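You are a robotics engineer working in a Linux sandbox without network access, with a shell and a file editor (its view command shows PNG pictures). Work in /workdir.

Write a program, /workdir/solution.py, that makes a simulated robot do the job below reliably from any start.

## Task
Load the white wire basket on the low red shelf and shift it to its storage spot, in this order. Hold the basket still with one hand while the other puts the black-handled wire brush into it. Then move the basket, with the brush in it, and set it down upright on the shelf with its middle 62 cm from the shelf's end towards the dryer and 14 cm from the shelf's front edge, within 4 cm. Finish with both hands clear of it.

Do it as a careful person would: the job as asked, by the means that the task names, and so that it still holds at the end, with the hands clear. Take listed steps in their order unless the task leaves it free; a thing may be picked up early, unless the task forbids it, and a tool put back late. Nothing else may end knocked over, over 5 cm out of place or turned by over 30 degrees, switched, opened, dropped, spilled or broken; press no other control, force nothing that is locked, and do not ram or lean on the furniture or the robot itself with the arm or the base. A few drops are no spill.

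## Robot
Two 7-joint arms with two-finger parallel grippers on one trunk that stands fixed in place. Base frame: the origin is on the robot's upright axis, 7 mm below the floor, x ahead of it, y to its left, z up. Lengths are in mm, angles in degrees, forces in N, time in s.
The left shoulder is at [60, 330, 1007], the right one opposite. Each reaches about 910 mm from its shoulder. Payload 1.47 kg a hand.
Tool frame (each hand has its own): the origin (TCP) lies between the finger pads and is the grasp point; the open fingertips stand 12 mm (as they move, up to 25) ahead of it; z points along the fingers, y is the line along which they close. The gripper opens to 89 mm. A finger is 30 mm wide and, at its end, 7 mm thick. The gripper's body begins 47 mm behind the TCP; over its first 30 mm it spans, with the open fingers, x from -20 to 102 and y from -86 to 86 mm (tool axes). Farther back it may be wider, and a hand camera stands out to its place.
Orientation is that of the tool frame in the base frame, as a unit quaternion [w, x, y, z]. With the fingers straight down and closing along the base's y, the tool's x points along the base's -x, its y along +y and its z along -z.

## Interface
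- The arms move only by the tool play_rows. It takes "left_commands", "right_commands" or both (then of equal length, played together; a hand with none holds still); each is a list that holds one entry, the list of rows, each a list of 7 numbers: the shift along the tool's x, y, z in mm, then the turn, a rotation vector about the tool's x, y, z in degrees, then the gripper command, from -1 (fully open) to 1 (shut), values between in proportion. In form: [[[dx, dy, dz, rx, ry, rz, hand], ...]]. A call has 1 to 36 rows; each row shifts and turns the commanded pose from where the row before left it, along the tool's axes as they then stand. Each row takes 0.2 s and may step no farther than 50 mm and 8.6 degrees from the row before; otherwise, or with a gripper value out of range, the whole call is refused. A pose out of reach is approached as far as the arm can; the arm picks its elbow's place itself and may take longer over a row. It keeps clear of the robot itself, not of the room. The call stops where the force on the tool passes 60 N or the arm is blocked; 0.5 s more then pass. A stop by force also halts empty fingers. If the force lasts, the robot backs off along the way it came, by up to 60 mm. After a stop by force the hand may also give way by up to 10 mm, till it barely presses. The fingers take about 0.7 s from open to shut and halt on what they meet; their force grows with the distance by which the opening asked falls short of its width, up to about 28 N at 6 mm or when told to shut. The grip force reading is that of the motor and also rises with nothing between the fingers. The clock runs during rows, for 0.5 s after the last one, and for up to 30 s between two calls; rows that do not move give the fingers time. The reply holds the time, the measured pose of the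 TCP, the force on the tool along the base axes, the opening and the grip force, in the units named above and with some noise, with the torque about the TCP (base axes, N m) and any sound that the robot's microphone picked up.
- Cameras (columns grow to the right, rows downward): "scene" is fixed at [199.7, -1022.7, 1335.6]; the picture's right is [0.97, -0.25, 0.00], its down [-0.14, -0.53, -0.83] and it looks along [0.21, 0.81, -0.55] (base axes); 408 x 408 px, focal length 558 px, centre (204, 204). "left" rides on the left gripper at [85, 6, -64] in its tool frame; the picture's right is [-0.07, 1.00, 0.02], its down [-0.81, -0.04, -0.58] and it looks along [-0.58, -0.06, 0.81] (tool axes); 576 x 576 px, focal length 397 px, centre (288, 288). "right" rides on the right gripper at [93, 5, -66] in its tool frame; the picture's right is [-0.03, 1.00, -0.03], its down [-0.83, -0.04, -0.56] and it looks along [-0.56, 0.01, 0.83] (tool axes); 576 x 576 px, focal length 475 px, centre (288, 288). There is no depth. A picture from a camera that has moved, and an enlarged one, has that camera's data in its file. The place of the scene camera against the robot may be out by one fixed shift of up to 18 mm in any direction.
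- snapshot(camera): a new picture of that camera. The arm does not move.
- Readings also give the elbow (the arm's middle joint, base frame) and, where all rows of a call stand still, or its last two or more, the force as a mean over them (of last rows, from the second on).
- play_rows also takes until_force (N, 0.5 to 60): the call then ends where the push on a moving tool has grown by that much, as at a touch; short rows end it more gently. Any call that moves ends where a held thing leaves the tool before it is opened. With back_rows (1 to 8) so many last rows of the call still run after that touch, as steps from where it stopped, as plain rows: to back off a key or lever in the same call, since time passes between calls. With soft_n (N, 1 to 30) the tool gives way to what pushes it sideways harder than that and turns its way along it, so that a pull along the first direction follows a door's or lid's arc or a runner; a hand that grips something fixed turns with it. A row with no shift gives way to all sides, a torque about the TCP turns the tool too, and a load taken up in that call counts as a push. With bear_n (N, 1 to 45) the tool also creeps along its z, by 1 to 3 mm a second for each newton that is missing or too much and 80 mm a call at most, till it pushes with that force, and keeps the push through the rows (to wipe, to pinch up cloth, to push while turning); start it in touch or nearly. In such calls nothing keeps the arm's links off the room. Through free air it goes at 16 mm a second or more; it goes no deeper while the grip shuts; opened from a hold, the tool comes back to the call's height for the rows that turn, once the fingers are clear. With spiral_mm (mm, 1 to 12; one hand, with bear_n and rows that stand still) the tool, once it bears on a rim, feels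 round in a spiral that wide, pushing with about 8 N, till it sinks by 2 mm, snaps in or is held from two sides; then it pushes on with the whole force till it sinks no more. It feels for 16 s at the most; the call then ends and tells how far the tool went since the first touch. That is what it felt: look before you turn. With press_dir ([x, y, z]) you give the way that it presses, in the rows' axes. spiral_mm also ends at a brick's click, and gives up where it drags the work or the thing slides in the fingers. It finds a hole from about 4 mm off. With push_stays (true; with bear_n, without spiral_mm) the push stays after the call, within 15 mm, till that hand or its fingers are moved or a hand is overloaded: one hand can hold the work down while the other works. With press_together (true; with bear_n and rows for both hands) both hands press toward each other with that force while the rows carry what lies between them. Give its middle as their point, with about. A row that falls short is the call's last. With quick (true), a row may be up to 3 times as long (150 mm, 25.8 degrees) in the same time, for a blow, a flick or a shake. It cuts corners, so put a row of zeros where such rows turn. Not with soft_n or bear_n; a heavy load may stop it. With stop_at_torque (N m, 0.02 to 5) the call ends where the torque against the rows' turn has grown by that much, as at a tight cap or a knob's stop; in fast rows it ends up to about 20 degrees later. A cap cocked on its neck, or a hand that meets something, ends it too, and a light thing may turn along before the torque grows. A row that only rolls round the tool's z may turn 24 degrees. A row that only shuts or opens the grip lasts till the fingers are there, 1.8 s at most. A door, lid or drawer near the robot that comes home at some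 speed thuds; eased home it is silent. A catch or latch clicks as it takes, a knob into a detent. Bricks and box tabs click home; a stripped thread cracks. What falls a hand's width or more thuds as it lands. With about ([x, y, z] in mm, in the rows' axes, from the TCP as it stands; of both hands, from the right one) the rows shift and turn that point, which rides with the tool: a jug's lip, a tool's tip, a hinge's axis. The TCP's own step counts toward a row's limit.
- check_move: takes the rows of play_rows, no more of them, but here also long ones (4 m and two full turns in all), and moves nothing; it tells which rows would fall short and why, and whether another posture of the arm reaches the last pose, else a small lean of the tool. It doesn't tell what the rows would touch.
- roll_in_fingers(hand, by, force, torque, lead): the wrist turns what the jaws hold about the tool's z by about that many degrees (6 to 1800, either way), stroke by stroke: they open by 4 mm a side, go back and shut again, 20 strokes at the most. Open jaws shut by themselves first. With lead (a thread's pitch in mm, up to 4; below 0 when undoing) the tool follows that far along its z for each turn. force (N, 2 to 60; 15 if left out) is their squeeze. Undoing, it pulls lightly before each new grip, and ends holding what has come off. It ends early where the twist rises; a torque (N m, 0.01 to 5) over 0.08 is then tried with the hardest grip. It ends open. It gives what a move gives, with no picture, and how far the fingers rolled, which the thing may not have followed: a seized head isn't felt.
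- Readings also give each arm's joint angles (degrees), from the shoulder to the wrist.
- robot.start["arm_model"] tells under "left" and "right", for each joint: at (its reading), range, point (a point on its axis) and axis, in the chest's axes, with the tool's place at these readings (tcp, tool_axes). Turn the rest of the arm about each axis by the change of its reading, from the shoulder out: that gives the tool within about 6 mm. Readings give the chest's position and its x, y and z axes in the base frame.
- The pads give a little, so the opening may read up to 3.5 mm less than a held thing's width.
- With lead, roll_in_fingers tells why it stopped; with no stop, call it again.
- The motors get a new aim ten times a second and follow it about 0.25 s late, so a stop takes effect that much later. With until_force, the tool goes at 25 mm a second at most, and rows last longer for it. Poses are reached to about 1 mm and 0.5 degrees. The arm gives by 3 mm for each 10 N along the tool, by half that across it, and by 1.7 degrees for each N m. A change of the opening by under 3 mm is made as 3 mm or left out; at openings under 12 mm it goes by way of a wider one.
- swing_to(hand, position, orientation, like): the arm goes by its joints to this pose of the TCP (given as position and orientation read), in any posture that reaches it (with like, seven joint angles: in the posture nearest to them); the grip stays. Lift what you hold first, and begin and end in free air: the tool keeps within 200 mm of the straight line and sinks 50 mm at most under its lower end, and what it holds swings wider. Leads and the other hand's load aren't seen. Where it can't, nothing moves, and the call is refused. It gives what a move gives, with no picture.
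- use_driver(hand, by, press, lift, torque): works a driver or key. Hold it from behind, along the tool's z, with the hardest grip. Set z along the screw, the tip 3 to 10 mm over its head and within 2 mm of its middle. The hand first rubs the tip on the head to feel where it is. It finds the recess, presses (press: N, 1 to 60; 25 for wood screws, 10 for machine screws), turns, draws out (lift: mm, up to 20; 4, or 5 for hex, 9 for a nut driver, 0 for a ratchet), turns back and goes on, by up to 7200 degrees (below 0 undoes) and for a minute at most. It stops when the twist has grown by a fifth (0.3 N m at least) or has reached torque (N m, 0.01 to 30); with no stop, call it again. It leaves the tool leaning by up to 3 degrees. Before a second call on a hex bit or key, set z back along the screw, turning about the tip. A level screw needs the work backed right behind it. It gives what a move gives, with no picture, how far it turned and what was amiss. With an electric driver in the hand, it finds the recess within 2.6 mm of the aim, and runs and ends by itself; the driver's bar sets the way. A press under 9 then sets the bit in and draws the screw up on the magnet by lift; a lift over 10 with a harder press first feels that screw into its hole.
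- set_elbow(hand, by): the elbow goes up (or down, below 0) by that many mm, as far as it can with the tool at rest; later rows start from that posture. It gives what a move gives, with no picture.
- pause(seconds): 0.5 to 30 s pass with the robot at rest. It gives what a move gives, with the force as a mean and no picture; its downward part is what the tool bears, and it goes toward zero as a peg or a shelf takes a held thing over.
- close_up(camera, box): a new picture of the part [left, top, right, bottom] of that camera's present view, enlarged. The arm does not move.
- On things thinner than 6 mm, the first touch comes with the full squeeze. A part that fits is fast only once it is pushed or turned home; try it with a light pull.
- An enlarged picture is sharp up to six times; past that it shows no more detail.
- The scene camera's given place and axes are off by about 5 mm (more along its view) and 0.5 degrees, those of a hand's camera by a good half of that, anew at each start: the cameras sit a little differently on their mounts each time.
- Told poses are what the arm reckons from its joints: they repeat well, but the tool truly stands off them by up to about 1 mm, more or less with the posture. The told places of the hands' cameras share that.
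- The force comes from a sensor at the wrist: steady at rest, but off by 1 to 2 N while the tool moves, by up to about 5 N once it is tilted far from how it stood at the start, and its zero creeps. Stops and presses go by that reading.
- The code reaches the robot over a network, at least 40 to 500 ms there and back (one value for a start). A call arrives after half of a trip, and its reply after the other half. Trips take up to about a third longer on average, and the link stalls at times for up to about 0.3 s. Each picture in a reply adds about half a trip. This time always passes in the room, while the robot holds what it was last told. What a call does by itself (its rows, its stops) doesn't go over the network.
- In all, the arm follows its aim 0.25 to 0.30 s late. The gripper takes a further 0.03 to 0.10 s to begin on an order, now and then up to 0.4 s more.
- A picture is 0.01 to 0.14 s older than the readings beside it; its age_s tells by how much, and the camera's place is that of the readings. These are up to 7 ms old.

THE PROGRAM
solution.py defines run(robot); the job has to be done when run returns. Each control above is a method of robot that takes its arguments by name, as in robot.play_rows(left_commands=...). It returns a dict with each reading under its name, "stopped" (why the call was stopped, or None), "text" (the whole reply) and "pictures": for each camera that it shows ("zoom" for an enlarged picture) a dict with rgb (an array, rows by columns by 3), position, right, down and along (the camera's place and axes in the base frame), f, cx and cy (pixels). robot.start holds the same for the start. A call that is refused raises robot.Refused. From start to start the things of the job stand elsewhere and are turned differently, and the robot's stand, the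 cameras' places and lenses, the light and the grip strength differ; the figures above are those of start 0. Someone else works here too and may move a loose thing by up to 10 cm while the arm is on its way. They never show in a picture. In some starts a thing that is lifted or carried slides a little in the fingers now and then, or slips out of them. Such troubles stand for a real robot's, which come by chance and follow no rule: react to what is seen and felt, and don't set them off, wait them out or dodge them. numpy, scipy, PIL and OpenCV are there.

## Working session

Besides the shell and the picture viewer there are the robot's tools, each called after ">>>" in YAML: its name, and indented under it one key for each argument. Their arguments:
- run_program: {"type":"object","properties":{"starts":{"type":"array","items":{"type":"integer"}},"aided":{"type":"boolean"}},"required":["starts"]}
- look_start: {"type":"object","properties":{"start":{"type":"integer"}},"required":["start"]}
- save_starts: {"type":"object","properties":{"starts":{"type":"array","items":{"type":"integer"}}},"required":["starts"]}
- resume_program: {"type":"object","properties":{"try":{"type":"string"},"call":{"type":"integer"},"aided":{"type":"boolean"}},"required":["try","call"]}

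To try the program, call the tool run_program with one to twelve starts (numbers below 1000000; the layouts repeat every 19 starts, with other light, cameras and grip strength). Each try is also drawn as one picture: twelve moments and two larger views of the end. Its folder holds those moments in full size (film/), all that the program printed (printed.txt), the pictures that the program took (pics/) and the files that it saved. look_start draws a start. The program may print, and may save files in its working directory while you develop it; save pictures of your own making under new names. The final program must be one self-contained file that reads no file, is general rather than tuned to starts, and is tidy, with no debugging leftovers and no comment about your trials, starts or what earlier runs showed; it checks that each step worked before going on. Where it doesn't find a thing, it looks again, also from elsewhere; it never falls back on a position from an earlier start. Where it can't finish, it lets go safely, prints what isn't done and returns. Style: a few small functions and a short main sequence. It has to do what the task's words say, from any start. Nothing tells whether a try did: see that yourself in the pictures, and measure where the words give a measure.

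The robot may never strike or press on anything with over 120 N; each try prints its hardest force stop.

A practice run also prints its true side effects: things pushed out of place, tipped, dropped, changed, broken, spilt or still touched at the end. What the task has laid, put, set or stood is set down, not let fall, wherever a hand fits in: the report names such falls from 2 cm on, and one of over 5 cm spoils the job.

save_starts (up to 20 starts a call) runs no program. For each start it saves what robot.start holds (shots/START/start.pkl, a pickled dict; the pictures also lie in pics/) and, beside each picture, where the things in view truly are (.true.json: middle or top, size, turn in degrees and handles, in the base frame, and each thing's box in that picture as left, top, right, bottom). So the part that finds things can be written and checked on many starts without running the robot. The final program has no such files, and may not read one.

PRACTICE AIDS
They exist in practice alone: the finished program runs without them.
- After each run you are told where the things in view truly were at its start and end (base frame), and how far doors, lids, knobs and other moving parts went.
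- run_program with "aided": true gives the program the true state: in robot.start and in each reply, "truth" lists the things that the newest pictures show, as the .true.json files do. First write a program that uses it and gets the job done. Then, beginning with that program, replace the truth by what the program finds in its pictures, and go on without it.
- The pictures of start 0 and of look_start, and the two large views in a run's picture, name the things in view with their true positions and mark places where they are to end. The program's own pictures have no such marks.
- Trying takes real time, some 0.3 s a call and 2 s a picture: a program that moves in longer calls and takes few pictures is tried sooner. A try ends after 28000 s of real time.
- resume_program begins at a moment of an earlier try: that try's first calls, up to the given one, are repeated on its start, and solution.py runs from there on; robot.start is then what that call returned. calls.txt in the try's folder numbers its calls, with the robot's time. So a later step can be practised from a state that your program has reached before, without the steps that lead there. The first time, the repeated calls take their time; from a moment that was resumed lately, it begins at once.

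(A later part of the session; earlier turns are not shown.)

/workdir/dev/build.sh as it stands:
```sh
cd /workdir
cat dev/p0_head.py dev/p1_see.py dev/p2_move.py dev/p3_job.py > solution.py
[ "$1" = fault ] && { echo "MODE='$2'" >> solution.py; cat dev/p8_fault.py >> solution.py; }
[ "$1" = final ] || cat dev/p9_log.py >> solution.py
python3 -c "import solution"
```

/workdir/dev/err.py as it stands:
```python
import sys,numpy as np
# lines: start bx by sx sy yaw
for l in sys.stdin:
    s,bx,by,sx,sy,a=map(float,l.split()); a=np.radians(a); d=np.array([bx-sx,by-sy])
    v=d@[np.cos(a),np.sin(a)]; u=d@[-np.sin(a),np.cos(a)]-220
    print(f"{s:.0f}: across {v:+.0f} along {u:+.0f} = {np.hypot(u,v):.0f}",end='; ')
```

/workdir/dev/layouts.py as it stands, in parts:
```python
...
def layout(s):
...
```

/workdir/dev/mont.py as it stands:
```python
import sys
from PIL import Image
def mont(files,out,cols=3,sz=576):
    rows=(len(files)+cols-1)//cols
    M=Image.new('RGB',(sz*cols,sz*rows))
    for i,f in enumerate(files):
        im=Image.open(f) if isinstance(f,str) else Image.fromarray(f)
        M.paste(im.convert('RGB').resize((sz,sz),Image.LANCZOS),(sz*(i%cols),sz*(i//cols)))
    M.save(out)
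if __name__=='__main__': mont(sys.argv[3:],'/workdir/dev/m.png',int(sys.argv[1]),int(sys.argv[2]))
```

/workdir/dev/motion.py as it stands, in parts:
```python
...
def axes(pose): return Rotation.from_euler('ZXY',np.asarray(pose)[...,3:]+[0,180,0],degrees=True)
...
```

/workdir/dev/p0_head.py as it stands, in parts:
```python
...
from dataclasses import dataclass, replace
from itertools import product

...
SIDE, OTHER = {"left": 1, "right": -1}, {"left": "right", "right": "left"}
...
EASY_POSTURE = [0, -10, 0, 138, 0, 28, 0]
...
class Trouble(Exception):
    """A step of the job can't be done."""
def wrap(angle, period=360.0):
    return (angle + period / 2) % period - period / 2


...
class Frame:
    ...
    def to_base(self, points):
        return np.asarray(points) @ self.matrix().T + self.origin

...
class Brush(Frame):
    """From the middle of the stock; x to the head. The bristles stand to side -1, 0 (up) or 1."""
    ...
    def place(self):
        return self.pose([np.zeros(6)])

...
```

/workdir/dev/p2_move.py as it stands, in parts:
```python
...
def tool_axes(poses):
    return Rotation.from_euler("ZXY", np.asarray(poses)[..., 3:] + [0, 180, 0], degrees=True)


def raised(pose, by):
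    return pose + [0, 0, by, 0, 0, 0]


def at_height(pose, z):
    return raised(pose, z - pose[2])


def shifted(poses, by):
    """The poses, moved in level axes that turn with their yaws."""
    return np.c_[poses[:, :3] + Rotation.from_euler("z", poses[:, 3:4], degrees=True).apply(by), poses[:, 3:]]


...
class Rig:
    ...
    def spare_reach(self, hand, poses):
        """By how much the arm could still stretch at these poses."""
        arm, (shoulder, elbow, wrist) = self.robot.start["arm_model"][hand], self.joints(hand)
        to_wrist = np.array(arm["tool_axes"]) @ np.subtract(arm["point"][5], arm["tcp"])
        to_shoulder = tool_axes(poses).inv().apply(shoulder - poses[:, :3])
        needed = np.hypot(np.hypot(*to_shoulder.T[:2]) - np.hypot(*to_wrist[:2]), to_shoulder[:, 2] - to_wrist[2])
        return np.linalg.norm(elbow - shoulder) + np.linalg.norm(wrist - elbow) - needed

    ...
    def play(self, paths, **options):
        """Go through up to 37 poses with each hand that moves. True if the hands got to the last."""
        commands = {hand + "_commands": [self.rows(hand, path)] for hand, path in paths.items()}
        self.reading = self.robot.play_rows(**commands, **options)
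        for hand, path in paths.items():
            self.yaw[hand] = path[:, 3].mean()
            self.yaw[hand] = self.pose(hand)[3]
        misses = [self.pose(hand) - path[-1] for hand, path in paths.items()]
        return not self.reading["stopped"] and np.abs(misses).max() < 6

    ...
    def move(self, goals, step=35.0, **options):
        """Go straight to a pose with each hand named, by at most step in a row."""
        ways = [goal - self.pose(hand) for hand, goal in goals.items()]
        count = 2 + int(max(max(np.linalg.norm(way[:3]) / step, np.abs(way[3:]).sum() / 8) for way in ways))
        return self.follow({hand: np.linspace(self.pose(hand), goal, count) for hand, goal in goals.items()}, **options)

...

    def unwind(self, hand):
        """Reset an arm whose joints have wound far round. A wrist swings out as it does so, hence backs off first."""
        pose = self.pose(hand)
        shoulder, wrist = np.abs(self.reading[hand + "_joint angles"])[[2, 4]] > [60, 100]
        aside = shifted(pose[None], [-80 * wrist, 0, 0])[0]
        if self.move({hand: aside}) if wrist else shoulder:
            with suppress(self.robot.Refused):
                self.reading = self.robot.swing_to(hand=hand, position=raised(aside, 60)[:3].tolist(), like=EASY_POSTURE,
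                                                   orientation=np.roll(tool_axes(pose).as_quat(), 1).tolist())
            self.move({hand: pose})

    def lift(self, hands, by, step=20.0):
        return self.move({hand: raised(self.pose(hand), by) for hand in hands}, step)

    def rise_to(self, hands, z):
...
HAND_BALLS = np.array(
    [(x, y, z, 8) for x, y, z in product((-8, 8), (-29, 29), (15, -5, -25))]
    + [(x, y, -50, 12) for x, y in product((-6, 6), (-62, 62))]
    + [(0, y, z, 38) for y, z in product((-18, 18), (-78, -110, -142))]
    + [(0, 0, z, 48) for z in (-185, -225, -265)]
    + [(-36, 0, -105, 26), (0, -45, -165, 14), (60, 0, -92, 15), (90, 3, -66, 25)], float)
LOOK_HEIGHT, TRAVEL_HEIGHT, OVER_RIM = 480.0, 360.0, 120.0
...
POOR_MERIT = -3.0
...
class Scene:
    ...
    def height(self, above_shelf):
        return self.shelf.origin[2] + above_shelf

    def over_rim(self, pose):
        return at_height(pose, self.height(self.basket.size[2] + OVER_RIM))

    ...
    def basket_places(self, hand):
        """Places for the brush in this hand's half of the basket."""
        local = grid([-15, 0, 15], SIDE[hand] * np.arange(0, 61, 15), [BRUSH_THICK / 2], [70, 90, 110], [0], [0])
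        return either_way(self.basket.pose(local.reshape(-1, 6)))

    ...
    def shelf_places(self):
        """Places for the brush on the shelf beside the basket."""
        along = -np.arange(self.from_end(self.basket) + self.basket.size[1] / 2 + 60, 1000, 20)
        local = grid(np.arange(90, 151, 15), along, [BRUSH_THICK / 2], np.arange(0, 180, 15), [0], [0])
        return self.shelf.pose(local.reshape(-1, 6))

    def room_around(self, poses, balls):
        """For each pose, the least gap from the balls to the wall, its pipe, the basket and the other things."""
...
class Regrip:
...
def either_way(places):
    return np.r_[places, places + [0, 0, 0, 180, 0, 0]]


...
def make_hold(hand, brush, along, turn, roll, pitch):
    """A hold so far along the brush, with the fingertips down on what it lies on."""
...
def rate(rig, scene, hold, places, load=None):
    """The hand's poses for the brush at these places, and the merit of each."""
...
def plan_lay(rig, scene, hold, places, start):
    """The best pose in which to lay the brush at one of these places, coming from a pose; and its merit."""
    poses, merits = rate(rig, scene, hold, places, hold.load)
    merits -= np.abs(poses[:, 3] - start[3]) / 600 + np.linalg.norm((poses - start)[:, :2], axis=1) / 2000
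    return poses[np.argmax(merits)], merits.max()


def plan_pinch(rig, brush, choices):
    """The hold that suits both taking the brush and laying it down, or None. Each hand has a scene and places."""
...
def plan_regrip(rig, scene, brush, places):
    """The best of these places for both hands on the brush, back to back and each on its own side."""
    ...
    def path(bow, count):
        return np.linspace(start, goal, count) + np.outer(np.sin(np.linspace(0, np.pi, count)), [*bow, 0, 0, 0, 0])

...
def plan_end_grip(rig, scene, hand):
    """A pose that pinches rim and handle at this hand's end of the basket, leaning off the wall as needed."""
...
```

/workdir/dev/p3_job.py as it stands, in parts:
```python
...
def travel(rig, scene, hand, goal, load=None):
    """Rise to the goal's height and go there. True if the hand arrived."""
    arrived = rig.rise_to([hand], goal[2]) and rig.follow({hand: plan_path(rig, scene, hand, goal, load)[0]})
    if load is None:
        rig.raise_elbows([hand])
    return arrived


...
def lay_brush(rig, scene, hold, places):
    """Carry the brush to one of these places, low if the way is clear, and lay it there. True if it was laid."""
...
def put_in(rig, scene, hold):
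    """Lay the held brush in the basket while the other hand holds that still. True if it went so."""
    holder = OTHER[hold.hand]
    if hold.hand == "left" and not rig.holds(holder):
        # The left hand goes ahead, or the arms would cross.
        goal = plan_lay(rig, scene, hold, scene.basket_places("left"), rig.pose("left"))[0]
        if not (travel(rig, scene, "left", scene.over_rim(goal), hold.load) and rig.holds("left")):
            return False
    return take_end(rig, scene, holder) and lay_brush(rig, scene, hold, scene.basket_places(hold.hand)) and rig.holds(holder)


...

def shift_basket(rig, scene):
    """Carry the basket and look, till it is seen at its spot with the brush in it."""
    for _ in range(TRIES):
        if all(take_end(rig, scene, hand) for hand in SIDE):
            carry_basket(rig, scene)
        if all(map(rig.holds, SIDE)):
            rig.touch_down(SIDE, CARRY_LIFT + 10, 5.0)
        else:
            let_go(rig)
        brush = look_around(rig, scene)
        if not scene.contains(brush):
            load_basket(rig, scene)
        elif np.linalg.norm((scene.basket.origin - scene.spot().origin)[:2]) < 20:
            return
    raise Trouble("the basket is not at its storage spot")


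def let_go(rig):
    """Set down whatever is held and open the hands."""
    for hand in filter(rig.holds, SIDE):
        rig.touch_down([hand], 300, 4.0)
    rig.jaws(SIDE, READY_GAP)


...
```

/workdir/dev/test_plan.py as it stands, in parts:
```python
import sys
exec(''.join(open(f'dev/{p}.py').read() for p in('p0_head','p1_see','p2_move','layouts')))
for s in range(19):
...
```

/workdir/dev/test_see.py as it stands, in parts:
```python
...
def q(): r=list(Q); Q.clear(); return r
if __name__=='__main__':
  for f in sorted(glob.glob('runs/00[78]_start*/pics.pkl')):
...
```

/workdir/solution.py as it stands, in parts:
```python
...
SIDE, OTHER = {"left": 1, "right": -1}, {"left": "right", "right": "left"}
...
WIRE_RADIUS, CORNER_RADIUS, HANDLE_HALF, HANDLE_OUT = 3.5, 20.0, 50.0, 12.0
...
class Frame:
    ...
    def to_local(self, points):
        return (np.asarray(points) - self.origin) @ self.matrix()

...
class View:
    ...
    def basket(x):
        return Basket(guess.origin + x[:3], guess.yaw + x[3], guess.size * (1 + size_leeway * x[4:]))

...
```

```bash
cd /workdir && python3 - <<'EOF'
def sub(p,a,b):
    s=open(p).read(); assert s.count(a)==1,(p,a,s.count(a)); open(p,'w').write(s.replace(a,b))
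s=open('dev/p2_move.py').read(); a=s.index('    def unwind(self, hand):'); b=s.index('    def lift(self')
open('dev/p2_move.py','w').write(s[:a]+'''    def unwind(self, hand):
        """Reset an arm whose joints have wound far round. A wrist swings out as it does so, hence backs off first."""
        shoulder, wrist = np.abs(self.reading[hand + "_joint angles"])[[2, 4]] > [60, 100]
        if not (shoulder or wrist):
            return
        pose = self.pose(hand)
        if not wrist or self.move({hand: shifted(pose[None], [-80, 0, 0])[0]}):
            position, orientation = raised(self.pose(hand), 60)[:3], np.roll(tool_axes(pose).as_quat(), 1)
            with suppress(self.robot.Refused):
                self.reading = self.robot.swing_to(hand=hand, position=position.tolist(),
                                                   orientation=orientation.tolist(), like=EASY_POSTURE)
        self.move({hand: pose})

'''+s[b:])
sub('dev/p2_move.py','''        self.reading = self.robot.play_rows(**commands, **options)
''','''        loaded = list(filter(self.holds, SIDE))
        self.reading = self.robot.play_rows(**commands, **options)
        for hand in filterfalse(self.holds, loaded):
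            print(f"The {hand} hand lost its hold at {self.reading['time']:.0f} s.")
''')
sub('dev/p0_head.py','from itertools import product','from itertools import filterfalse, product')
sub('dev/p3_job.py','''def let_go(rig):''','''def check_hands_clear(rig, scene):
    if any(pose[2] < scene.over_rim(pose)[2] for pose in map(rig.pose, SIDE)):
        raise Trouble("a hand is not clear of the basket")


def let_go(rig):''')
sub('dev/p3_job.py','''        shift_basket(rig, scene)
        print(''','''        shift_basket(rig, scene)
        check_hands_clear(rig, scene)
        print(''')
EOF
sh dev/build.sh final; wc -l solution.py; awk 'length>120{print FILENAME": "FNR": "$0}' dev/p[0-3]*.py; python3 -m pyflakes solution.py 2>&1 | head; python3 - <<'EOF'
import re
s=open('/workdir/solution.py').read()
names=set(re.findall(r'def (\w+)',s))|set(re.findall(r'\b[A-Z][A-Z_]{3,}\b',s))
print('used once only:',[n for n in names if len(re.findall(r'\b'+n+r'\b',s))<2]); print(re.findall(r'open\(|pickle|truth|sleep',s))
EOF
```

```text
983 solution.py
dev/p2_move.py: 231:         return np.minimum(self.room_around(poses, np.r_[HAND_BALLS, load]), self.shelf.to_local(poses[:, :3])[:, 0] - 45)
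dev/p2_move.py: 236:     """A hand on the brush: its pose in the brush's axes, the width gripped, and the brush as balls in the tool's axes."""
dev/p2_move.py: 351:     poses = scene.basket.pose([(0, SIDE[hand] * (length + HANDLE_OUT) / 2, 0, 0, 0, pitch) for pitch in range(15, 41, 5)])
dev/p3_job.py: 74:         if not (travel(rig, scene, hand, at_height(grip, scene.height(TRAVEL_HEIGHT))) and rig.move({hand: raised(grip, 70)})):
dev/p3_job.py: 143:     return take_end(rig, scene, holder) and lay_brush(rig, scene, hold, scene.basket_places(hold.hand)) and rig.holds(holder)
python3.13: No module named pyflakes
used once only: ['MORPH_CLOSE', 'BORDER_CONSTANT', 'MORPH_ELLIPSE', 'run']
[]
```

```bash
cd /workdir && python3 - <<'EOF'
def sub(p,a,b):
    s=open(p).read(); assert s.count(a)==1,(p,a,s.count(a)); open(p,'w').write(s.replace(a,b))
sub('dev/p2_move.py','''        return np.minimum(self.room_around(poses, np.r_[HAND_BALLS, load]), self.shelf.to_local(poses[:, :3])[:, 0] - 45)
''','''        from_front = self.shelf.to_local(poses[:, :3])[:, 0]
        return np.minimum(self.room_around(poses, np.r_[HAND_BALLS, load]), from_front - 45)
''')
sub('dev/p2_move.py','''the width gripped, and the brush as balls in the tool's axes."""''','''the width gripped, and the brush as balls (tool axes)."""''')
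sub('dev/p2_move.py','''    poses = scene.basket.pose([(0, SIDE[hand] * (length + HANDLE_OUT) / 2, 0, 0, 0, pitch) for pitch in range(15, 41, 5)])
''','''    along = SIDE[hand] * (length + HANDLE_OUT) / 2
    poses = scene.basket.pose([(0, along, 0, 0, 0, pitch) for pitch in range(15, 41, 5)])
''')
sub('dev/p3_job.py','''        if not (travel(rig, scene, hand, at_height(grip, scene.height(TRAVEL_HEIGHT))) and rig.move({hand: raised(grip, 70)})):
''','''        above = at_height(grip, scene.height(TRAVEL_HEIGHT))
        if not (travel(rig, scene, hand, above) and rig.move({hand: raised(grip, 70)})):
''')
sub('dev/p3_job.py','''    holder = OTHER[hold.hand]
''','''    holder, places = OTHER[hold.hand], scene.basket_places(hold.hand)
''')
sub('dev/p3_job.py','''plan_lay(rig, scene, hold, scene.basket_places("left"), rig.pose("left"))''','''plan_lay(rig, scene, hold, places, rig.pose("left"))''')
sub('dev/p3_job.py','''lay_brush(rig, scene, hold, scene.basket_places(hold.hand)) and''','''lay_brush(rig, scene, hold, places) and''')
EOF
sh dev/build.sh final; tail -5 solution.py; md5sum solution.py; python3 -c "print([(s,s%19) for s in range(1007,1026)])"
```

```text
        print("Done: the basket stands at its storage spot with the brush in it.")
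    except (Trouble, robot.Refused) as reason:
        print("Not done:", reason)
        let_go(rig)
        rig.rise_to(SIDE, robot.start["left_position"][2])
587292cbba988d1d740569dce920d2be  solution.py
[(1007, 0), (1008, 1), (1009, 2), (1010, 3), (1011, 4), (1012, 5), (1013, 6), (1014, 7), (1015, 8), (1016, 9), (1017, 10), (1018, 11), (1019, 12), (1020, 13), (1021, 14), (1022, 15), (1023, 16), (1024, 17), (1025, 18)]
```

>>> run_program:
  starts: [1007,1008,1009,1010,1011,1012,1013,1014,1015,1016]

```text
start 1007: the program ran to its end; ended at 245 s after 130 calls; force stops 0; side effects: none; picture: runs/043_start1007/film.png
truly, at the start (base frame, mm): wire brush middle [474.0, -263.0, 486.0], turned 79.0 degrees; freezer basket middle [483.0, 119.0, 562.0], turned -170.0 degrees; low red shelf top [500.0, -369.0, 477.0], turned -3.0 degrees; wood filler tube middle [547.0, -462.0, 621.0], turned -49.0 degrees
truly, at the end (base frame, mm): wire brush middle [465.0, -168.0, 492.0], turned 108.0 degrees; freezer basket middle [511.0, -151.0, 562.0], turned 177.0 degrees; low red shelf top [500.0, -369.0, 477.0], turned -3.0 degrees; wood filler tube middle [547.0, -462.0, 621.0], turned -49.0 degrees
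truly, parts that move: caulking gun trigger turns from 0 (shut) to 20 (open) degrees: -0 at the start, -0 to -0 on the way, -0 at the end
Done: the basket stands at its storage spot with the brush in it.

start 1008: the program ran to its end; ended at 250 s after 138 calls; force stops 0; side effects: none; picture: runs/043_start1008/film.png
truly, at the start (base frame, mm): wire brush middle [477.0, -400.0, 475.0], turned -21.0 degrees; freezer basket middle [532.0, 63.0, 550.0], turned -28.0 degrees; low red shelf top [506.0, -419.0, 466.0], turned -5.0 degrees; wood filler tube middle [532.0, -506.0, 620.0], turned -119.0 degrees; stir stick middle [415.0, -604.0, 604.0], turned 0.0 degrees
truly, at the end (base frame, mm): wire brush middle [525.0, -228.0, 481.0], turned -76.0 degrees; freezer basket middle [521.0, -195.0, 550.0], turned -6.0 degrees; low red shelf top [506.0, -419.0, 466.0], turned -5.0 degrees; wood filler tube middle [532.0, -506.0, 620.0], turned -119.0 degrees
Done: the basket stands at its storage spot with the brush in it.

start 1009: the program ran to its end; ended at 285 s after 130 calls; force stops 0; side effects: none; picture: runs/043_start1009/film.png
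truly, at the start (base frame, mm): wire brush middle [528.0, -324.0, 473.0], turned 134.0 degrees; freezer basket middle [526.0, 39.0, 549.0], turned 166.0 degrees; low red shelf top [563.0, -360.0, 464.0], turned 3.0 degrees; stir stick middle [500.0, -556.0, 599.0], turned 8.0 degrees; stir stick middle [495.0, -552.0, 589.0], turned 4.0 degrees; stir stick middle [491.0, -548.0, 583.0], turned 0.0 degrees; caulking gun trigger middle [445.0, -672.0, 493.0], turned to -0.0 degrees (shut 0.0, open 20.0); enamel paint can middle [494.0, -528.0, 522.0], turned -77.0 degrees; fire stop tube middle [608.0, -679.0, 608.0], turned -92.0 degrees; caulking gun middle [464.0, -719.0, 493.0], turned -11.0 degrees; used caulk cartridge middle [496.0, -782.0, 489.0], turned -11.0 degrees; painters caulk tube middle [644.0, -572.0, 608.0], turned -70.0 degrees
truly, at the end (base frame, mm): wire brush middle [526.0, -161.0, 479.0], turned 111.0 degrees; freezer basket middle [555.0, -143.0, 549.0], turned -177.0 degrees; low red shelf top [563.0, -360.0, 464.0], turned 3.0 degrees; wood filler tube middle [631.0, -451.0, 608.0], turned -51.0 degrees
truly, parts that move: caulking gun trigger turns from 0 (shut) to 20 (open) degrees: -0 at the start, -0 to -0 on the way, -0 at the end
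Done: the basket stands at its storage spot with the brush in it.

start 1010: the program ran to its end; ended at 286 s after 155 calls; force stops 0; side effects: none; picture: runs/043_start1010/film.png
truly, at the start (base frame, mm): wire brush middle [530.0, -63.0, 480.0], turned -1.0 degrees; freezer basket middle [523.0, 271.0, 556.0], turned 180.0 degrees; low red shelf top [611.0, -270.0, 471.0], turned 4.0 degrees
truly, at the end (base frame, mm): wire brush middle [598.0, -45.0, 486.0], turned -107.0 degrees; freezer basket middle [602.0, -45.0, 556.0], turned -176.0 degrees; low red shelf top [611.0, -270.0, 471.0], turned 4.0 degrees
truly, parts that move: caulking gun trigger turns from 0 (shut) to 20 (open) degrees: -0 at the start, -0 to -0 on the way, -0 at the end
Done: the basket stands at its storage spot with the brush in it.

start 1011: the program ran to its end; ended at 231 s after 129 calls; force stops 0; side effects: none; picture: runs/043_start1011/film.png
truly, at the start (base frame, mm): wire brush middle [561.0, -256.0, 480.0], turned -10.0 degrees; freezer basket middle [477.0, 178.0, 556.0], turned 1.0 degrees; low red shelf top [563.0, -337.0, 471.0], turned 5.0 degrees
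truly, at the end (base frame, mm): wire brush middle [564.0, -155.0, 486.0], turned -65.0 degrees; freezer basket middle [547.0, -126.0, 556.0], turned 5.0 degrees; low red shelf top [563.0, -337.0, 471.0], turned 5.0 degrees; wood filler tube middle [599.0, -422.0, 607.0], turned -108.0 degrees
truly, parts that move: caulking gun trigger turns from 0 (shut) to 20 (open) degrees: -0 at the start, -0 to -0 on the way, -0 at the end
Done: the basket stands at its storage spot with the brush in it.

start 1012: the program ran to its end; ended at 307 s after 170 calls; force stops 0; side effects: none; picture: runs/043_start1012/film.png
truly, at the start (base frame, mm): wire brush middle [532.0, -225.0, 474.0], turned -132.0 degrees; freezer basket middle [525.0, 148.0, 550.0], turned -169.0 degrees; low red shelf top [482.0, -425.0, 465.0], turned -7.0 degrees
truly, at the end (base frame, mm): wire brush middle [521.0, -232.0, 480.0], turned -96.0 degrees; freezer basket middle [511.0, -214.0, 550.0], turned 173.0 degrees; low red shelf top [482.0, -425.0, 465.0], turned -7.0 degrees; wood filler tube middle [530.0, -511.0, 610.0], turned -89.0 degrees
truly, parts that move: caulking gun trigger turns from 0 (shut) to 20 (open) degrees: -0 at the start, -0 to -0 on the way, -0 at the end
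The left hand lost its hold at 233 s.
Done: the basket stands at its storage spot with the brush in it.

start 1013: the program ran to its end; ended at 301 s after 163 calls; force stops 0; side effects: none; picture: runs/043_start1013/film.png
truly, at the start (base frame, mm): wire brush middle [655.0, -206.0, 480.0], turned 52.0 degrees; freezer basket middle [612.0, 215.0, 555.0], turned 175.0 degrees; low red shelf top [595.0, -305.0, 471.0], turned 0.0 degrees
truly, at the end (base frame, mm): wire brush middle [583.0, -79.0, 486.0], turned 111.0 degrees; freezer basket middle [596.0, -82.0, 555.0], turned -179.0 degrees; low red shelf top [595.0, -305.0, 471.0], turned 0.0 degrees
The right hand lost its hold at 68 s.
Done: the basket stands at its storage spot with the brush in it.

start 1014: the program ran to its end; ended at 209 s after 106 calls; force stops 0; side effects: none; picture: runs/043_start1014/film.png
truly, at the start (base frame, mm): wire brush middle [457.0, -346.0, 469.0], turned -75.0 degrees; freezer basket middle [524.0, 120.0, 545.0], turned -6.0 degrees; low red shelf top [477.0, -398.0, 460.0], turned -6.0 degrees
truly, at the end (base frame, mm): wire brush middle [506.0, -207.0, 475.0], turned -75.0 degrees; freezer basket middle [497.0, -192.0, 545.0], turned -5.0 degrees; low red shelf top [477.0, -398.0, 460.0], turned -6.0 degrees; wood filler tube middle [549.0, -495.0, 613.0], turned -62.0 degrees
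truly, parts that move: caulking gun trigger turns from 0 (shut) to 20 (open) degrees: -0 at the start, -0 to -0 on the way, -0 at the end
Done: the basket stands at its storage spot with the brush in it.

start 1015: the program ran to its end; ended at 250 s after 129 calls; force stops 0; side effects: none; picture: runs/043_start1015/film.png
truly, at the start (base frame, mm): wire brush middle [539.0, -74.0, 485.0], turned -172.0 degrees; freezer basket middle [499.0, 345.0, 561.0], turned -2.0 degrees; low red shelf top [552.0, -281.0, 476.0], turned 3.0 degrees
truly, at the end (base frame, mm): wire brush middle [553.0, -45.0, 491.0], turned -85.0 degrees; freezer basket middle [544.0, -74.0, 561.0], turned 3.0 degrees; low red shelf top [552.0, -281.0, 476.0], turned 3.0 degrees; wood filler tube middle [616.0, -342.0, 627.0], turned -81.0 degrees
Done: the basket stands at its storage spot with the brush in it.

start 1016: the program ran to its end; ended at 243 s after 135 calls; force stops 0; side effects: none; picture: runs/043_start1016/film.png
truly, at the start (base frame, mm): wire brush middle [432.0, -273.0, 470.0], turned -175.0 degrees; freezer basket middle [487.0, 226.0, 546.0], turned -164.0 degrees; low red shelf top [491.0, -349.0, 461.0], turned -2.0 degrees; wood filler tube middle [511.0, -452.0, 600.0], turned -62.0 degrees
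truly, at the end (base frame, mm): wire brush middle [515.0, -182.0, 476.0], turned -110.0 degrees; freezer basket middle [504.0, -127.0, 546.0], turned 179.0 degrees; low red shelf top [491.0, -349.0, 461.0], turned -2.0 degrees; wood filler tube middle [511.0, -452.0, 600.0], turned -62.0 degrees
truly, parts that move: caulking gun trigger turns from 0 (shut) to 20 (open) degrees: -0 at the start, -0 to -0 on the way, -0 at the end
Done: the basket stands at its storage spot with the brush in it.
```

>>> run_program:
  starts: [1017,1018,1019,1020,1021,1022,1023,1024,1025]

```text
start 1017: the program ran to its end; ended at 214 s after 108 calls; force stops 0; side effects: none; picture: runs/044_start1017/film.png
truly, at the start (base frame, mm): wire brush middle [455.0, -332.0, 471.0], turned -89.0 degrees; freezer basket middle [506.0, 118.0, 547.0], turned -6.0 degrees; low red shelf top [464.0, -400.0, 462.0], turned -6.0 degrees; wood filler tube middle [538.0, -496.0, 601.0], turned -67.0 degrees
truly, at the end (base frame, mm): wire brush middle [488.0, -212.0, 477.0], turned -75.0 degrees; freezer basket middle [487.0, -182.0, 547.0], turned -5.0 degrees; low red shelf top [464.0, -400.0, 462.0], turned -6.0 degrees
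Done: the basket stands at its storage spot with the brush in it.

start 1018: the program ran to its end; ended at 247 s after 129 calls; force stops 0; side effects: none; picture: runs/044_start1018/film.png
truly, at the start (base frame, mm): wire brush middle [483.0, -321.0, 478.0], turned 78.0 degrees; freezer basket middle [541.0, 109.0, 554.0], turned -11.0 degrees; low red shelf top [521.0, -441.0, 469.0], turned -5.0 degrees
truly, at the end (base frame, mm): wire brush middle [516.0, -224.0, 484.0], turned 105.0 degrees; freezer basket middle [543.0, -220.0, 554.0], turned -5.0 degrees; low red shelf top [521.0, -441.0, 469.0], turned -5.0 degrees; wood filler tube middle [589.0, -512.0, 607.0], turned -73.0 degrees
Done: the basket stands at its storage spot with the brush in it.

start 1019: the program ran to its end; ended at 256 s after 133 calls; force stops 0; side effects: none; picture: runs/044_start1019/film.png
truly, at the start (base frame, mm): wire brush middle [445.0, -179.0, 489.0], turned -167.0 degrees; freezer basket middle [498.0, 103.0, 564.0], turned 170.0 degrees; low red shelf top [496.0, -415.0, 480.0], turned -4.0 degrees
truly, at the end (base frame, mm): wire brush middle [528.0, -227.0, 495.0], turned -75.0 degrees; freezer basket middle [518.0, -201.0, 564.0], turned 176.0 degrees
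Done: the basket stands at its storage spot with the brush in it.

start 1020: the program ran to its end; ended at 238 s after 128 calls; force stops 0; side effects: none; picture: runs/044_start1020/film.png
truly, at the start (base frame, mm): wire brush middle [468.0, -227.0, 475.0], turned 3.0 degrees; freezer basket middle [514.0, 153.0, 551.0], turned -4.0 degrees; low red shelf top [522.0, -418.0, 466.0], turned -5.0 degrees; wood filler tube middle [581.0, -507.0, 621.0], turned -113.0 degrees
truly, at the end (base frame, mm): wire brush middle [549.0, -246.0, 481.0], turned -73.0 degrees; freezer basket middle [545.0, -203.0, 551.0], turned -4.0 degrees; wood filler tube middle [581.0, -507.0, 621.0], turned -113.0 degrees
The right hand lost its hold at 62 s.
Done: the basket stands at its storage spot with the brush in it.

start 1021: the program ran to its end; ended at 267 s after 134 calls; force stops 0; side effects: none; picture: runs/044_start1021/film.png
truly, at the start (base frame, mm): wire brush middle [283.0, -515.0, 478.0], turned 106.0 degrees; freezer basket middle [616.0, -209.0, 553.0], turned -37.0 degrees; low red shelf top [227.0, -634.0, 469.0], turned -41.0 degrees; stir stick middle [45.0, -731.0, 605.0], turned -36.0 degrees; stir stick middle [44.0, -725.0, 595.0], turned -40.0 degrees; stir stick middle [44.0, -719.0, 589.0], turned -44.0 degrees; painters caulk tube middle [152.0, -842.0, 613.0], turned -177.0 degrees; wood filler tube middle [211.0, -786.0, 613.0], turned -89.0 degrees; fire stop tube middle [25.0, -888.0, 613.0], turned -150.0 degrees; enamel paint can middle [60.0, -707.0, 528.0], turned -121.0 degrees; interior paint can middle [-139.0, -1051.0, 757.0], turned -141.0 degrees
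truly, at the end (base frame, mm): wire brush middle [338.0, -469.0, 484.0], turned 70.0 degrees; freezer basket middle [373.0, -476.0, 553.0], turned -41.0 degrees; low red shelf top [227.0, -634.0, 469.0], turned -41.0 degrees; wood filler tube middle [211.0, -786.0, 613.0], turned -89.0 degrees; stir stick middle [45.0, -731.0, 605.0], turned -36.0 degrees; stir stick middle [44.0, -725.0, 595.0], turned -40.0 degrees; stir stick middle [44.0, -719.0, 589.0], turned -44.0 degrees; painters caulk tube middle [152.0, -842.0, 613.0], turned -177.0 degrees; enamel paint can middle [60.0, -707.0, 528.0], turned -121.0 degrees; fire stop tube middle [25.0, -888.0, 613.0], turned -150.0 degrees
Done: the basket stands at its storage spot with the brush in it.

start 1022: the program ran to its end; ended at 287 s after 135 calls; force stops 0; side effects: none; picture: runs/044_start1022/film.png
truly, at the start (base frame, mm): wire brush middle [523.0, -204.0, 489.0], turned 180.0 degrees; freezer basket middle [548.0, 187.0, 565.0], turned 171.0 degrees; low red shelf top [510.0, -340.0, 480.0], turned -2.0 degrees; wood filler tube middle [592.0, -460.0, 616.0], turned -92.0 degrees
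truly, at the end (base frame, mm): wire brush middle [524.0, -138.0, 495.0], turned 69.0 degrees; freezer basket middle [522.0, -124.0, 565.0], turned 178.0 degrees; low red shelf top [510.0, -340.0, 480.0], turned -2.0 degrees
Done: the basket stands at its storage spot with the brush in it.

start 1023: the program ran to its end; ended at 199 s after 104 calls; force stops 0; side effects: none; picture: runs/044_start1023/film.png
truly, at the start (base frame, mm): wire brush middle [586.0, -80.0, 489.0], turned -94.0 degrees; freezer basket middle [520.0, 275.0, 564.0], turned 27.0 degrees; low red shelf top [592.0, -258.0, 480.0], turned 6.0 degrees
truly, at the end (base frame, mm): wire brush middle [562.0, -43.0, 495.0], turned -104.0 degrees; freezer basket middle [568.0, -39.0, 564.0], turned 6.0 degrees; low red shelf top [592.0, -258.0, 480.0], turned 6.0 degrees
Done: the basket stands at its storage spot with the brush in it.

start 1024: the program ran to its end; ended at 193 s after 104 calls; force stops 0; side effects: none; picture: runs/044_start1024/film.png
truly, at the start (base frame, mm): wire brush middle [511.0, -246.0, 479.0], turned 128.0 degrees; freezer basket middle [553.0, 130.0, 555.0], turned -8.0 degrees; low red shelf top [550.0, -370.0, 470.0], turned -2.0 degrees; wood filler tube middle [546.0, -454.0, 616.0], turned -45.0 degrees; stir stick middle [471.0, -560.0, 610.0], turned 3.0 degrees
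truly, at the end (base frame, mm): wire brush middle [532.0, -174.0, 485.0], turned 109.0 degrees; freezer basket middle [561.0, -156.0, 555.0], turned -1.0 degrees; low red shelf top [550.0, -370.0, 470.0], turned -2.0 degrees; wood filler tube middle [546.0, -454.0, 616.0], turned -45.0 degrees
truly, parts that move: caulking gun trigger turns from 0 (shut) to 20 (open) degrees: -0 at the start, -0 to -0 on the way, -0 at the end
Done: the basket stands at its storage spot with the brush in it.

start 1025: the program ran to its end; ended at 246 s after 132 calls; force stops 0; side effects: none; picture: runs/044_start1025/film.png
truly, at the start (base frame, mm): wire brush middle [508.0, -302.0, 476.0], turned -1.0 degrees; freezer basket middle [519.0, 34.0, 552.0], turned -13.0 degrees; low red shelf top [557.0, -385.0, 467.0], turned 1.0 degrees; wood filler tube middle [600.0, -456.0, 623.0], turned -71.0 degrees; stir stick middle [486.0, -579.0, 606.0], turned 6.0 degrees; stir stick middle [482.0, -575.0, 597.0], turned 2.0 degrees; stir stick middle [478.0, -571.0, 591.0], turned -2.0 degrees; painters caulk tube middle [637.0, -581.0, 623.0], turned -127.0 degrees
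truly, at the end (base frame, mm): wire brush middle [573.0, -197.0, 482.0], turned -69.0 degrees; freezer basket middle [561.0, -174.0, 552.0], turned 1.0 degrees; low red shelf top [557.0, -385.0, 467.0], turned 1.0 degrees; wood filler tube middle [600.0, -456.0, 623.0], turned -71.0 degrees
Done: the basket stands at its storage spot with the brush in it.
```

```bash
cd /workdir && cp solution.py dev/solution_043_final.py; python3 dev/err.py <<'EOF'
1007 511 -151 500 -369 -3
1008 521 -195 506 -419 -5
1009 555 -143 563 -360 3
1010 602 -45 611 -270 4
1011 547 -126 563 -337 5
1012 511 -214 482 -425 -7
1013 596 -82 595 -305 0
1014 497 -192 477 -398 -6
1015 544 -74 552 -281 3
1016 504 -127 491 -349 -2
EOF
echo; ls runs/043_start1010 runs/043_start1010/pics | tr '\n' ' ' | sed 's/[0-9a-z_]*\.json//g' | tr -s ' '; awk '{printf "%s:%s%s ",$1,substr($4,1,2),($4=="snapshot"?"@"$2:"")}' runs/043_start1010/calls.txt | sed -E 's/[0-9]+:(pl|se) //g'
```

```text
1007: across -0 along -2 = 2; 1008: across -5 along +4 = 6; 1009: across +3 along -3 = 4; 1010: across +7 along +5 = 8; 1011: across +2 along -8 = 9; 1012: across +3 along -7 = 8; 1013: across +1 along +3 = 3; 1014: across -2 along -13 = 13; 1015: across +3 along -13 = 13; 1016: across +5 along +2 = 6; 
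runs/043_start1010: calls.txt film film.png pics printed.txt solution.py runs/043_start1010/pics: 000_left.png 000_right.png 000_scene.png 003_left.png 004_right.png 007_left.png 008_right.png 010_left.png 011_right.png 014_left.png 015_right.png 025_left.png 026_right.png 038_right.png 058_left.png 059_right.png 070_right.png 090_left.png 091_right.png 101_right.png 115_left.png 130_right.png 133_right.png 152_left.png 153_right.png 158_left.png 162_left.png 168_right.png 172_right.png 186_left.png 187_right.png 2:sn@5.9 3:sn@6.1 5:sn@11.4 6:sn@11.5 8:sn@14.1 9:sn@14.2 11:sn@16.9 12:sn@17.3 20:sn@33.3 21:sn@33.4 30:sn@53.9 46:sn@81.5 47:sn@81.7 55:sn@102.8 71:sn@128.4 72:sn@128.6 80:sn@149.4 91:sn@172.1 104:sn@197.7 107:sn@202.1 123:sn@234.0 124:sn@234.2 129:sn@242.5 132:sn@246.8 138:sn@255.2 141:sn@261.1 154:sn@285.9 155:sn@286.1 
```

```bash
cd /workdir && python3 dev/err.py <<'EOF'
1017 487 -182 464 -400 -6
1018 543 -220 521 -441 -5
1019 518 -201 496 -415 -4
1020 545 -203 522 -418 -5
1021 373 -476 227 -634 -41
1022 522 -124 510 -340 -2
1023 568 -39 592 -258 6
1024 561 -156 550 -370 -2
1025 561 -174 557 -385 1
EOF
echo; ls runs/043_start1010/film; python3 - <<'EOF'
import glob,sys
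sys.path.insert(0,'/workdir/dev')
from mont import mont
D=sorted(glob.glob('/workdir/runs/04[34]_start*'))
mont([sorted(glob.glob(d+'/pics/*_right.png'))[-1] for d in D],'/workdir/dev/m.png',5,250)
mont([f'/workdir/runs/043_start1010/pics/{n}.png' for n in('026_right','059_right','070_right','091_right')],'/workdir/dev/m2.png',4,320)
EOF
```

```text
1017: across +0 along -1 = 1; 1018: across +3 along +2 = 3; 1019: across +7 along -5 = 9; 1020: across +4 along -4 = 6; 1021: across +7 along -5 = 8; 1022: across +4 along -4 = 6; 1023: across -1 along +0 = 1; 1024: across +4 along -6 = 7; 1025: across +8 along -9 = 12; 
00_0s.png
01_17s.png
02_40s.png
03_59s.png
04_79s.png
05_103s.png
06_122s.png
07_144s.png
08_172s.png
09_207s.png
10_247s.png
11_286s.png
```

View /workdir/dev/m.png

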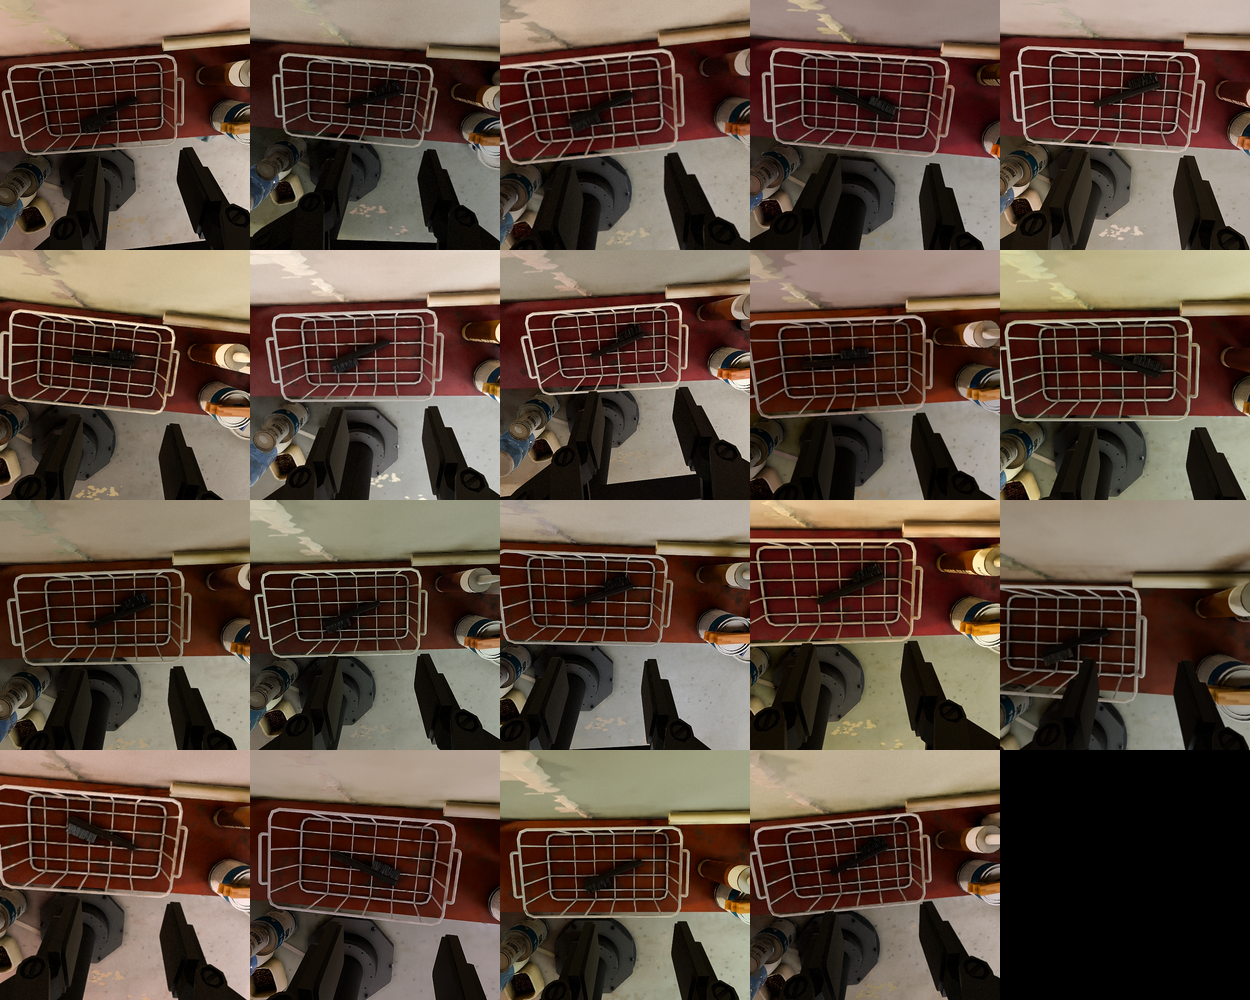

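View /workdir/dev/m2.png

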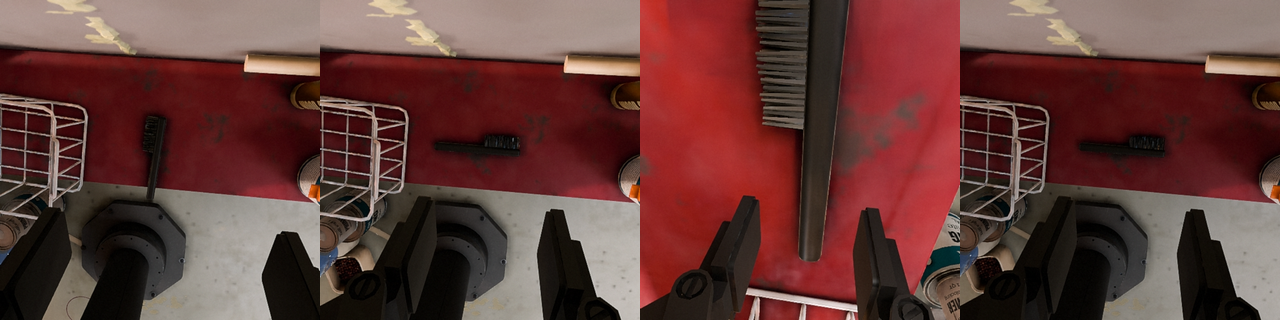

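```bash
cd /workdir && cat > dev/t_random.py <<'EOF'
import sys
exec(''.join(open(f'dev/{p}.py').read() for p in('p0_head','p1_see','p2_move','layouts')))
from multiprocessing import Pool
Ls=[layout(s) for s in range(19)]
def one(seed):
    g=np.random.default_rng(seed); i,j,k=g.integers(0,19,3); rig,sc,_=Ls[i]; S=sc.shelf
    S=replace(S,origin=S.origin+[*g.uniform(-20,20,2),0])
    o=Ls[j][1]; B=replace(o.basket,origin=S.to_base(o.shelf.to_local(o.basket.origin)),yaw=o.basket.yaw-o.shelf.yaw+S.yaw)
    o=Ls[k][1]; sc=Scene(S,B,S.to_base(o.shelf.to_local(o.clutter)))
    while 1:
        Br=Brush(S.to_base([g.uniform(60,220),-g.uniform(600,830),9.5]),g.uniform(-180,180),188,1)
        H=make_hold('right',Br,0,0,0,0); P=rate(rig,sc,H,Br.place())[0]
        if sc.room_around(P,H.load)[0]>8: break
    b,h=(plan_regrip(rig,sc,Br,p) for p in(sc.shelf_places(),Br.place()))
    reach=[rig.spare_reach(hd,plan_end_grip(rig,sc,hd)[None])[0] for hd in SIDE]
    what='here'
    if not h.merit>max(b.merit-.55,POOR_MERIT):
        roomy=b.merit-.55>POOR_MERIT
        H=plan_pinch(rig,Br,{hd:(sc,either_way(b.place) if roomy else sc.basket_places(hd)) for hd in SIDE})
        what='NOHOLD' if not H else 'stage' if roomy else 'DIRECT'
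        if H and H.grip[0] not in(-12,-35): what+='OFF'
    return what,i,j,S.to_local(Br.origin)[:2].round(),round(wrap(Br.yaw-S.yaw)),round(b.merit,1),np.round(reach)
if __name__=='__main__':
    with Pool(2) as p: R=p.map(one,range(200))
    import collections; print(collections.Counter(r[0] for r in R))
    for r in R:
        if r[0] not in('here','stage') or min(r[-1])<0: print(*r)
EOF
timeout 560 python3 dev/t_random.py
```

```text
Counter({'stage': 179, 'DIRECT': 7, 'here': 6, 'stageOFF': 4, 'NOHOLD': 4})
DIRECT 14 18 [ 192. -678.] 68 -106.6 [ 24. 418.]
stageOFF 4 9 [ 209. -609.] 116 -1.0 [363. 146.]
NOHOLD 1 14 [ 215. -674.] -103 -0.8 [238. 190.]
DIRECT 14 0 [  77. -753.] 156 -2.8 [101. 368.]
stageOFF 3 0 [ 211. -737.] -84 -1.3 [325. 126.]
DIRECT 14 7 [ 156. -699.] -28 -3.4 [ 41. 346.]
DIRECT 14 15 [ 206. -758.] -71 -2.6 [  7. 342.]
NOHOLD 9 2 [ 215. -657.] -107 -1.1 [272. 298.]
NOHOLD 16 2 [ 218. -737.] -112 -0.9 [265. 203.]
DIRECT 14 18 [ 108. -783.] 131 -25.9 [ 41. 429.]
stageOFF 8 7 [ 212. -620.] 94 -0.9 [307. 167.]
stageOFF 1 18 [ 184. -665.] -139 -1.2 [214. 304.]
DIRECT 14 2 [ 173. -716.] 60 -150.9 [  7. 426.]
DIRECT 14 10 [  78. -672.] 151 -4.5 [ 44. 364.]
NOHOLD 15 12 [ 214. -750.] -82 -0.6 [309. 244.]
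```

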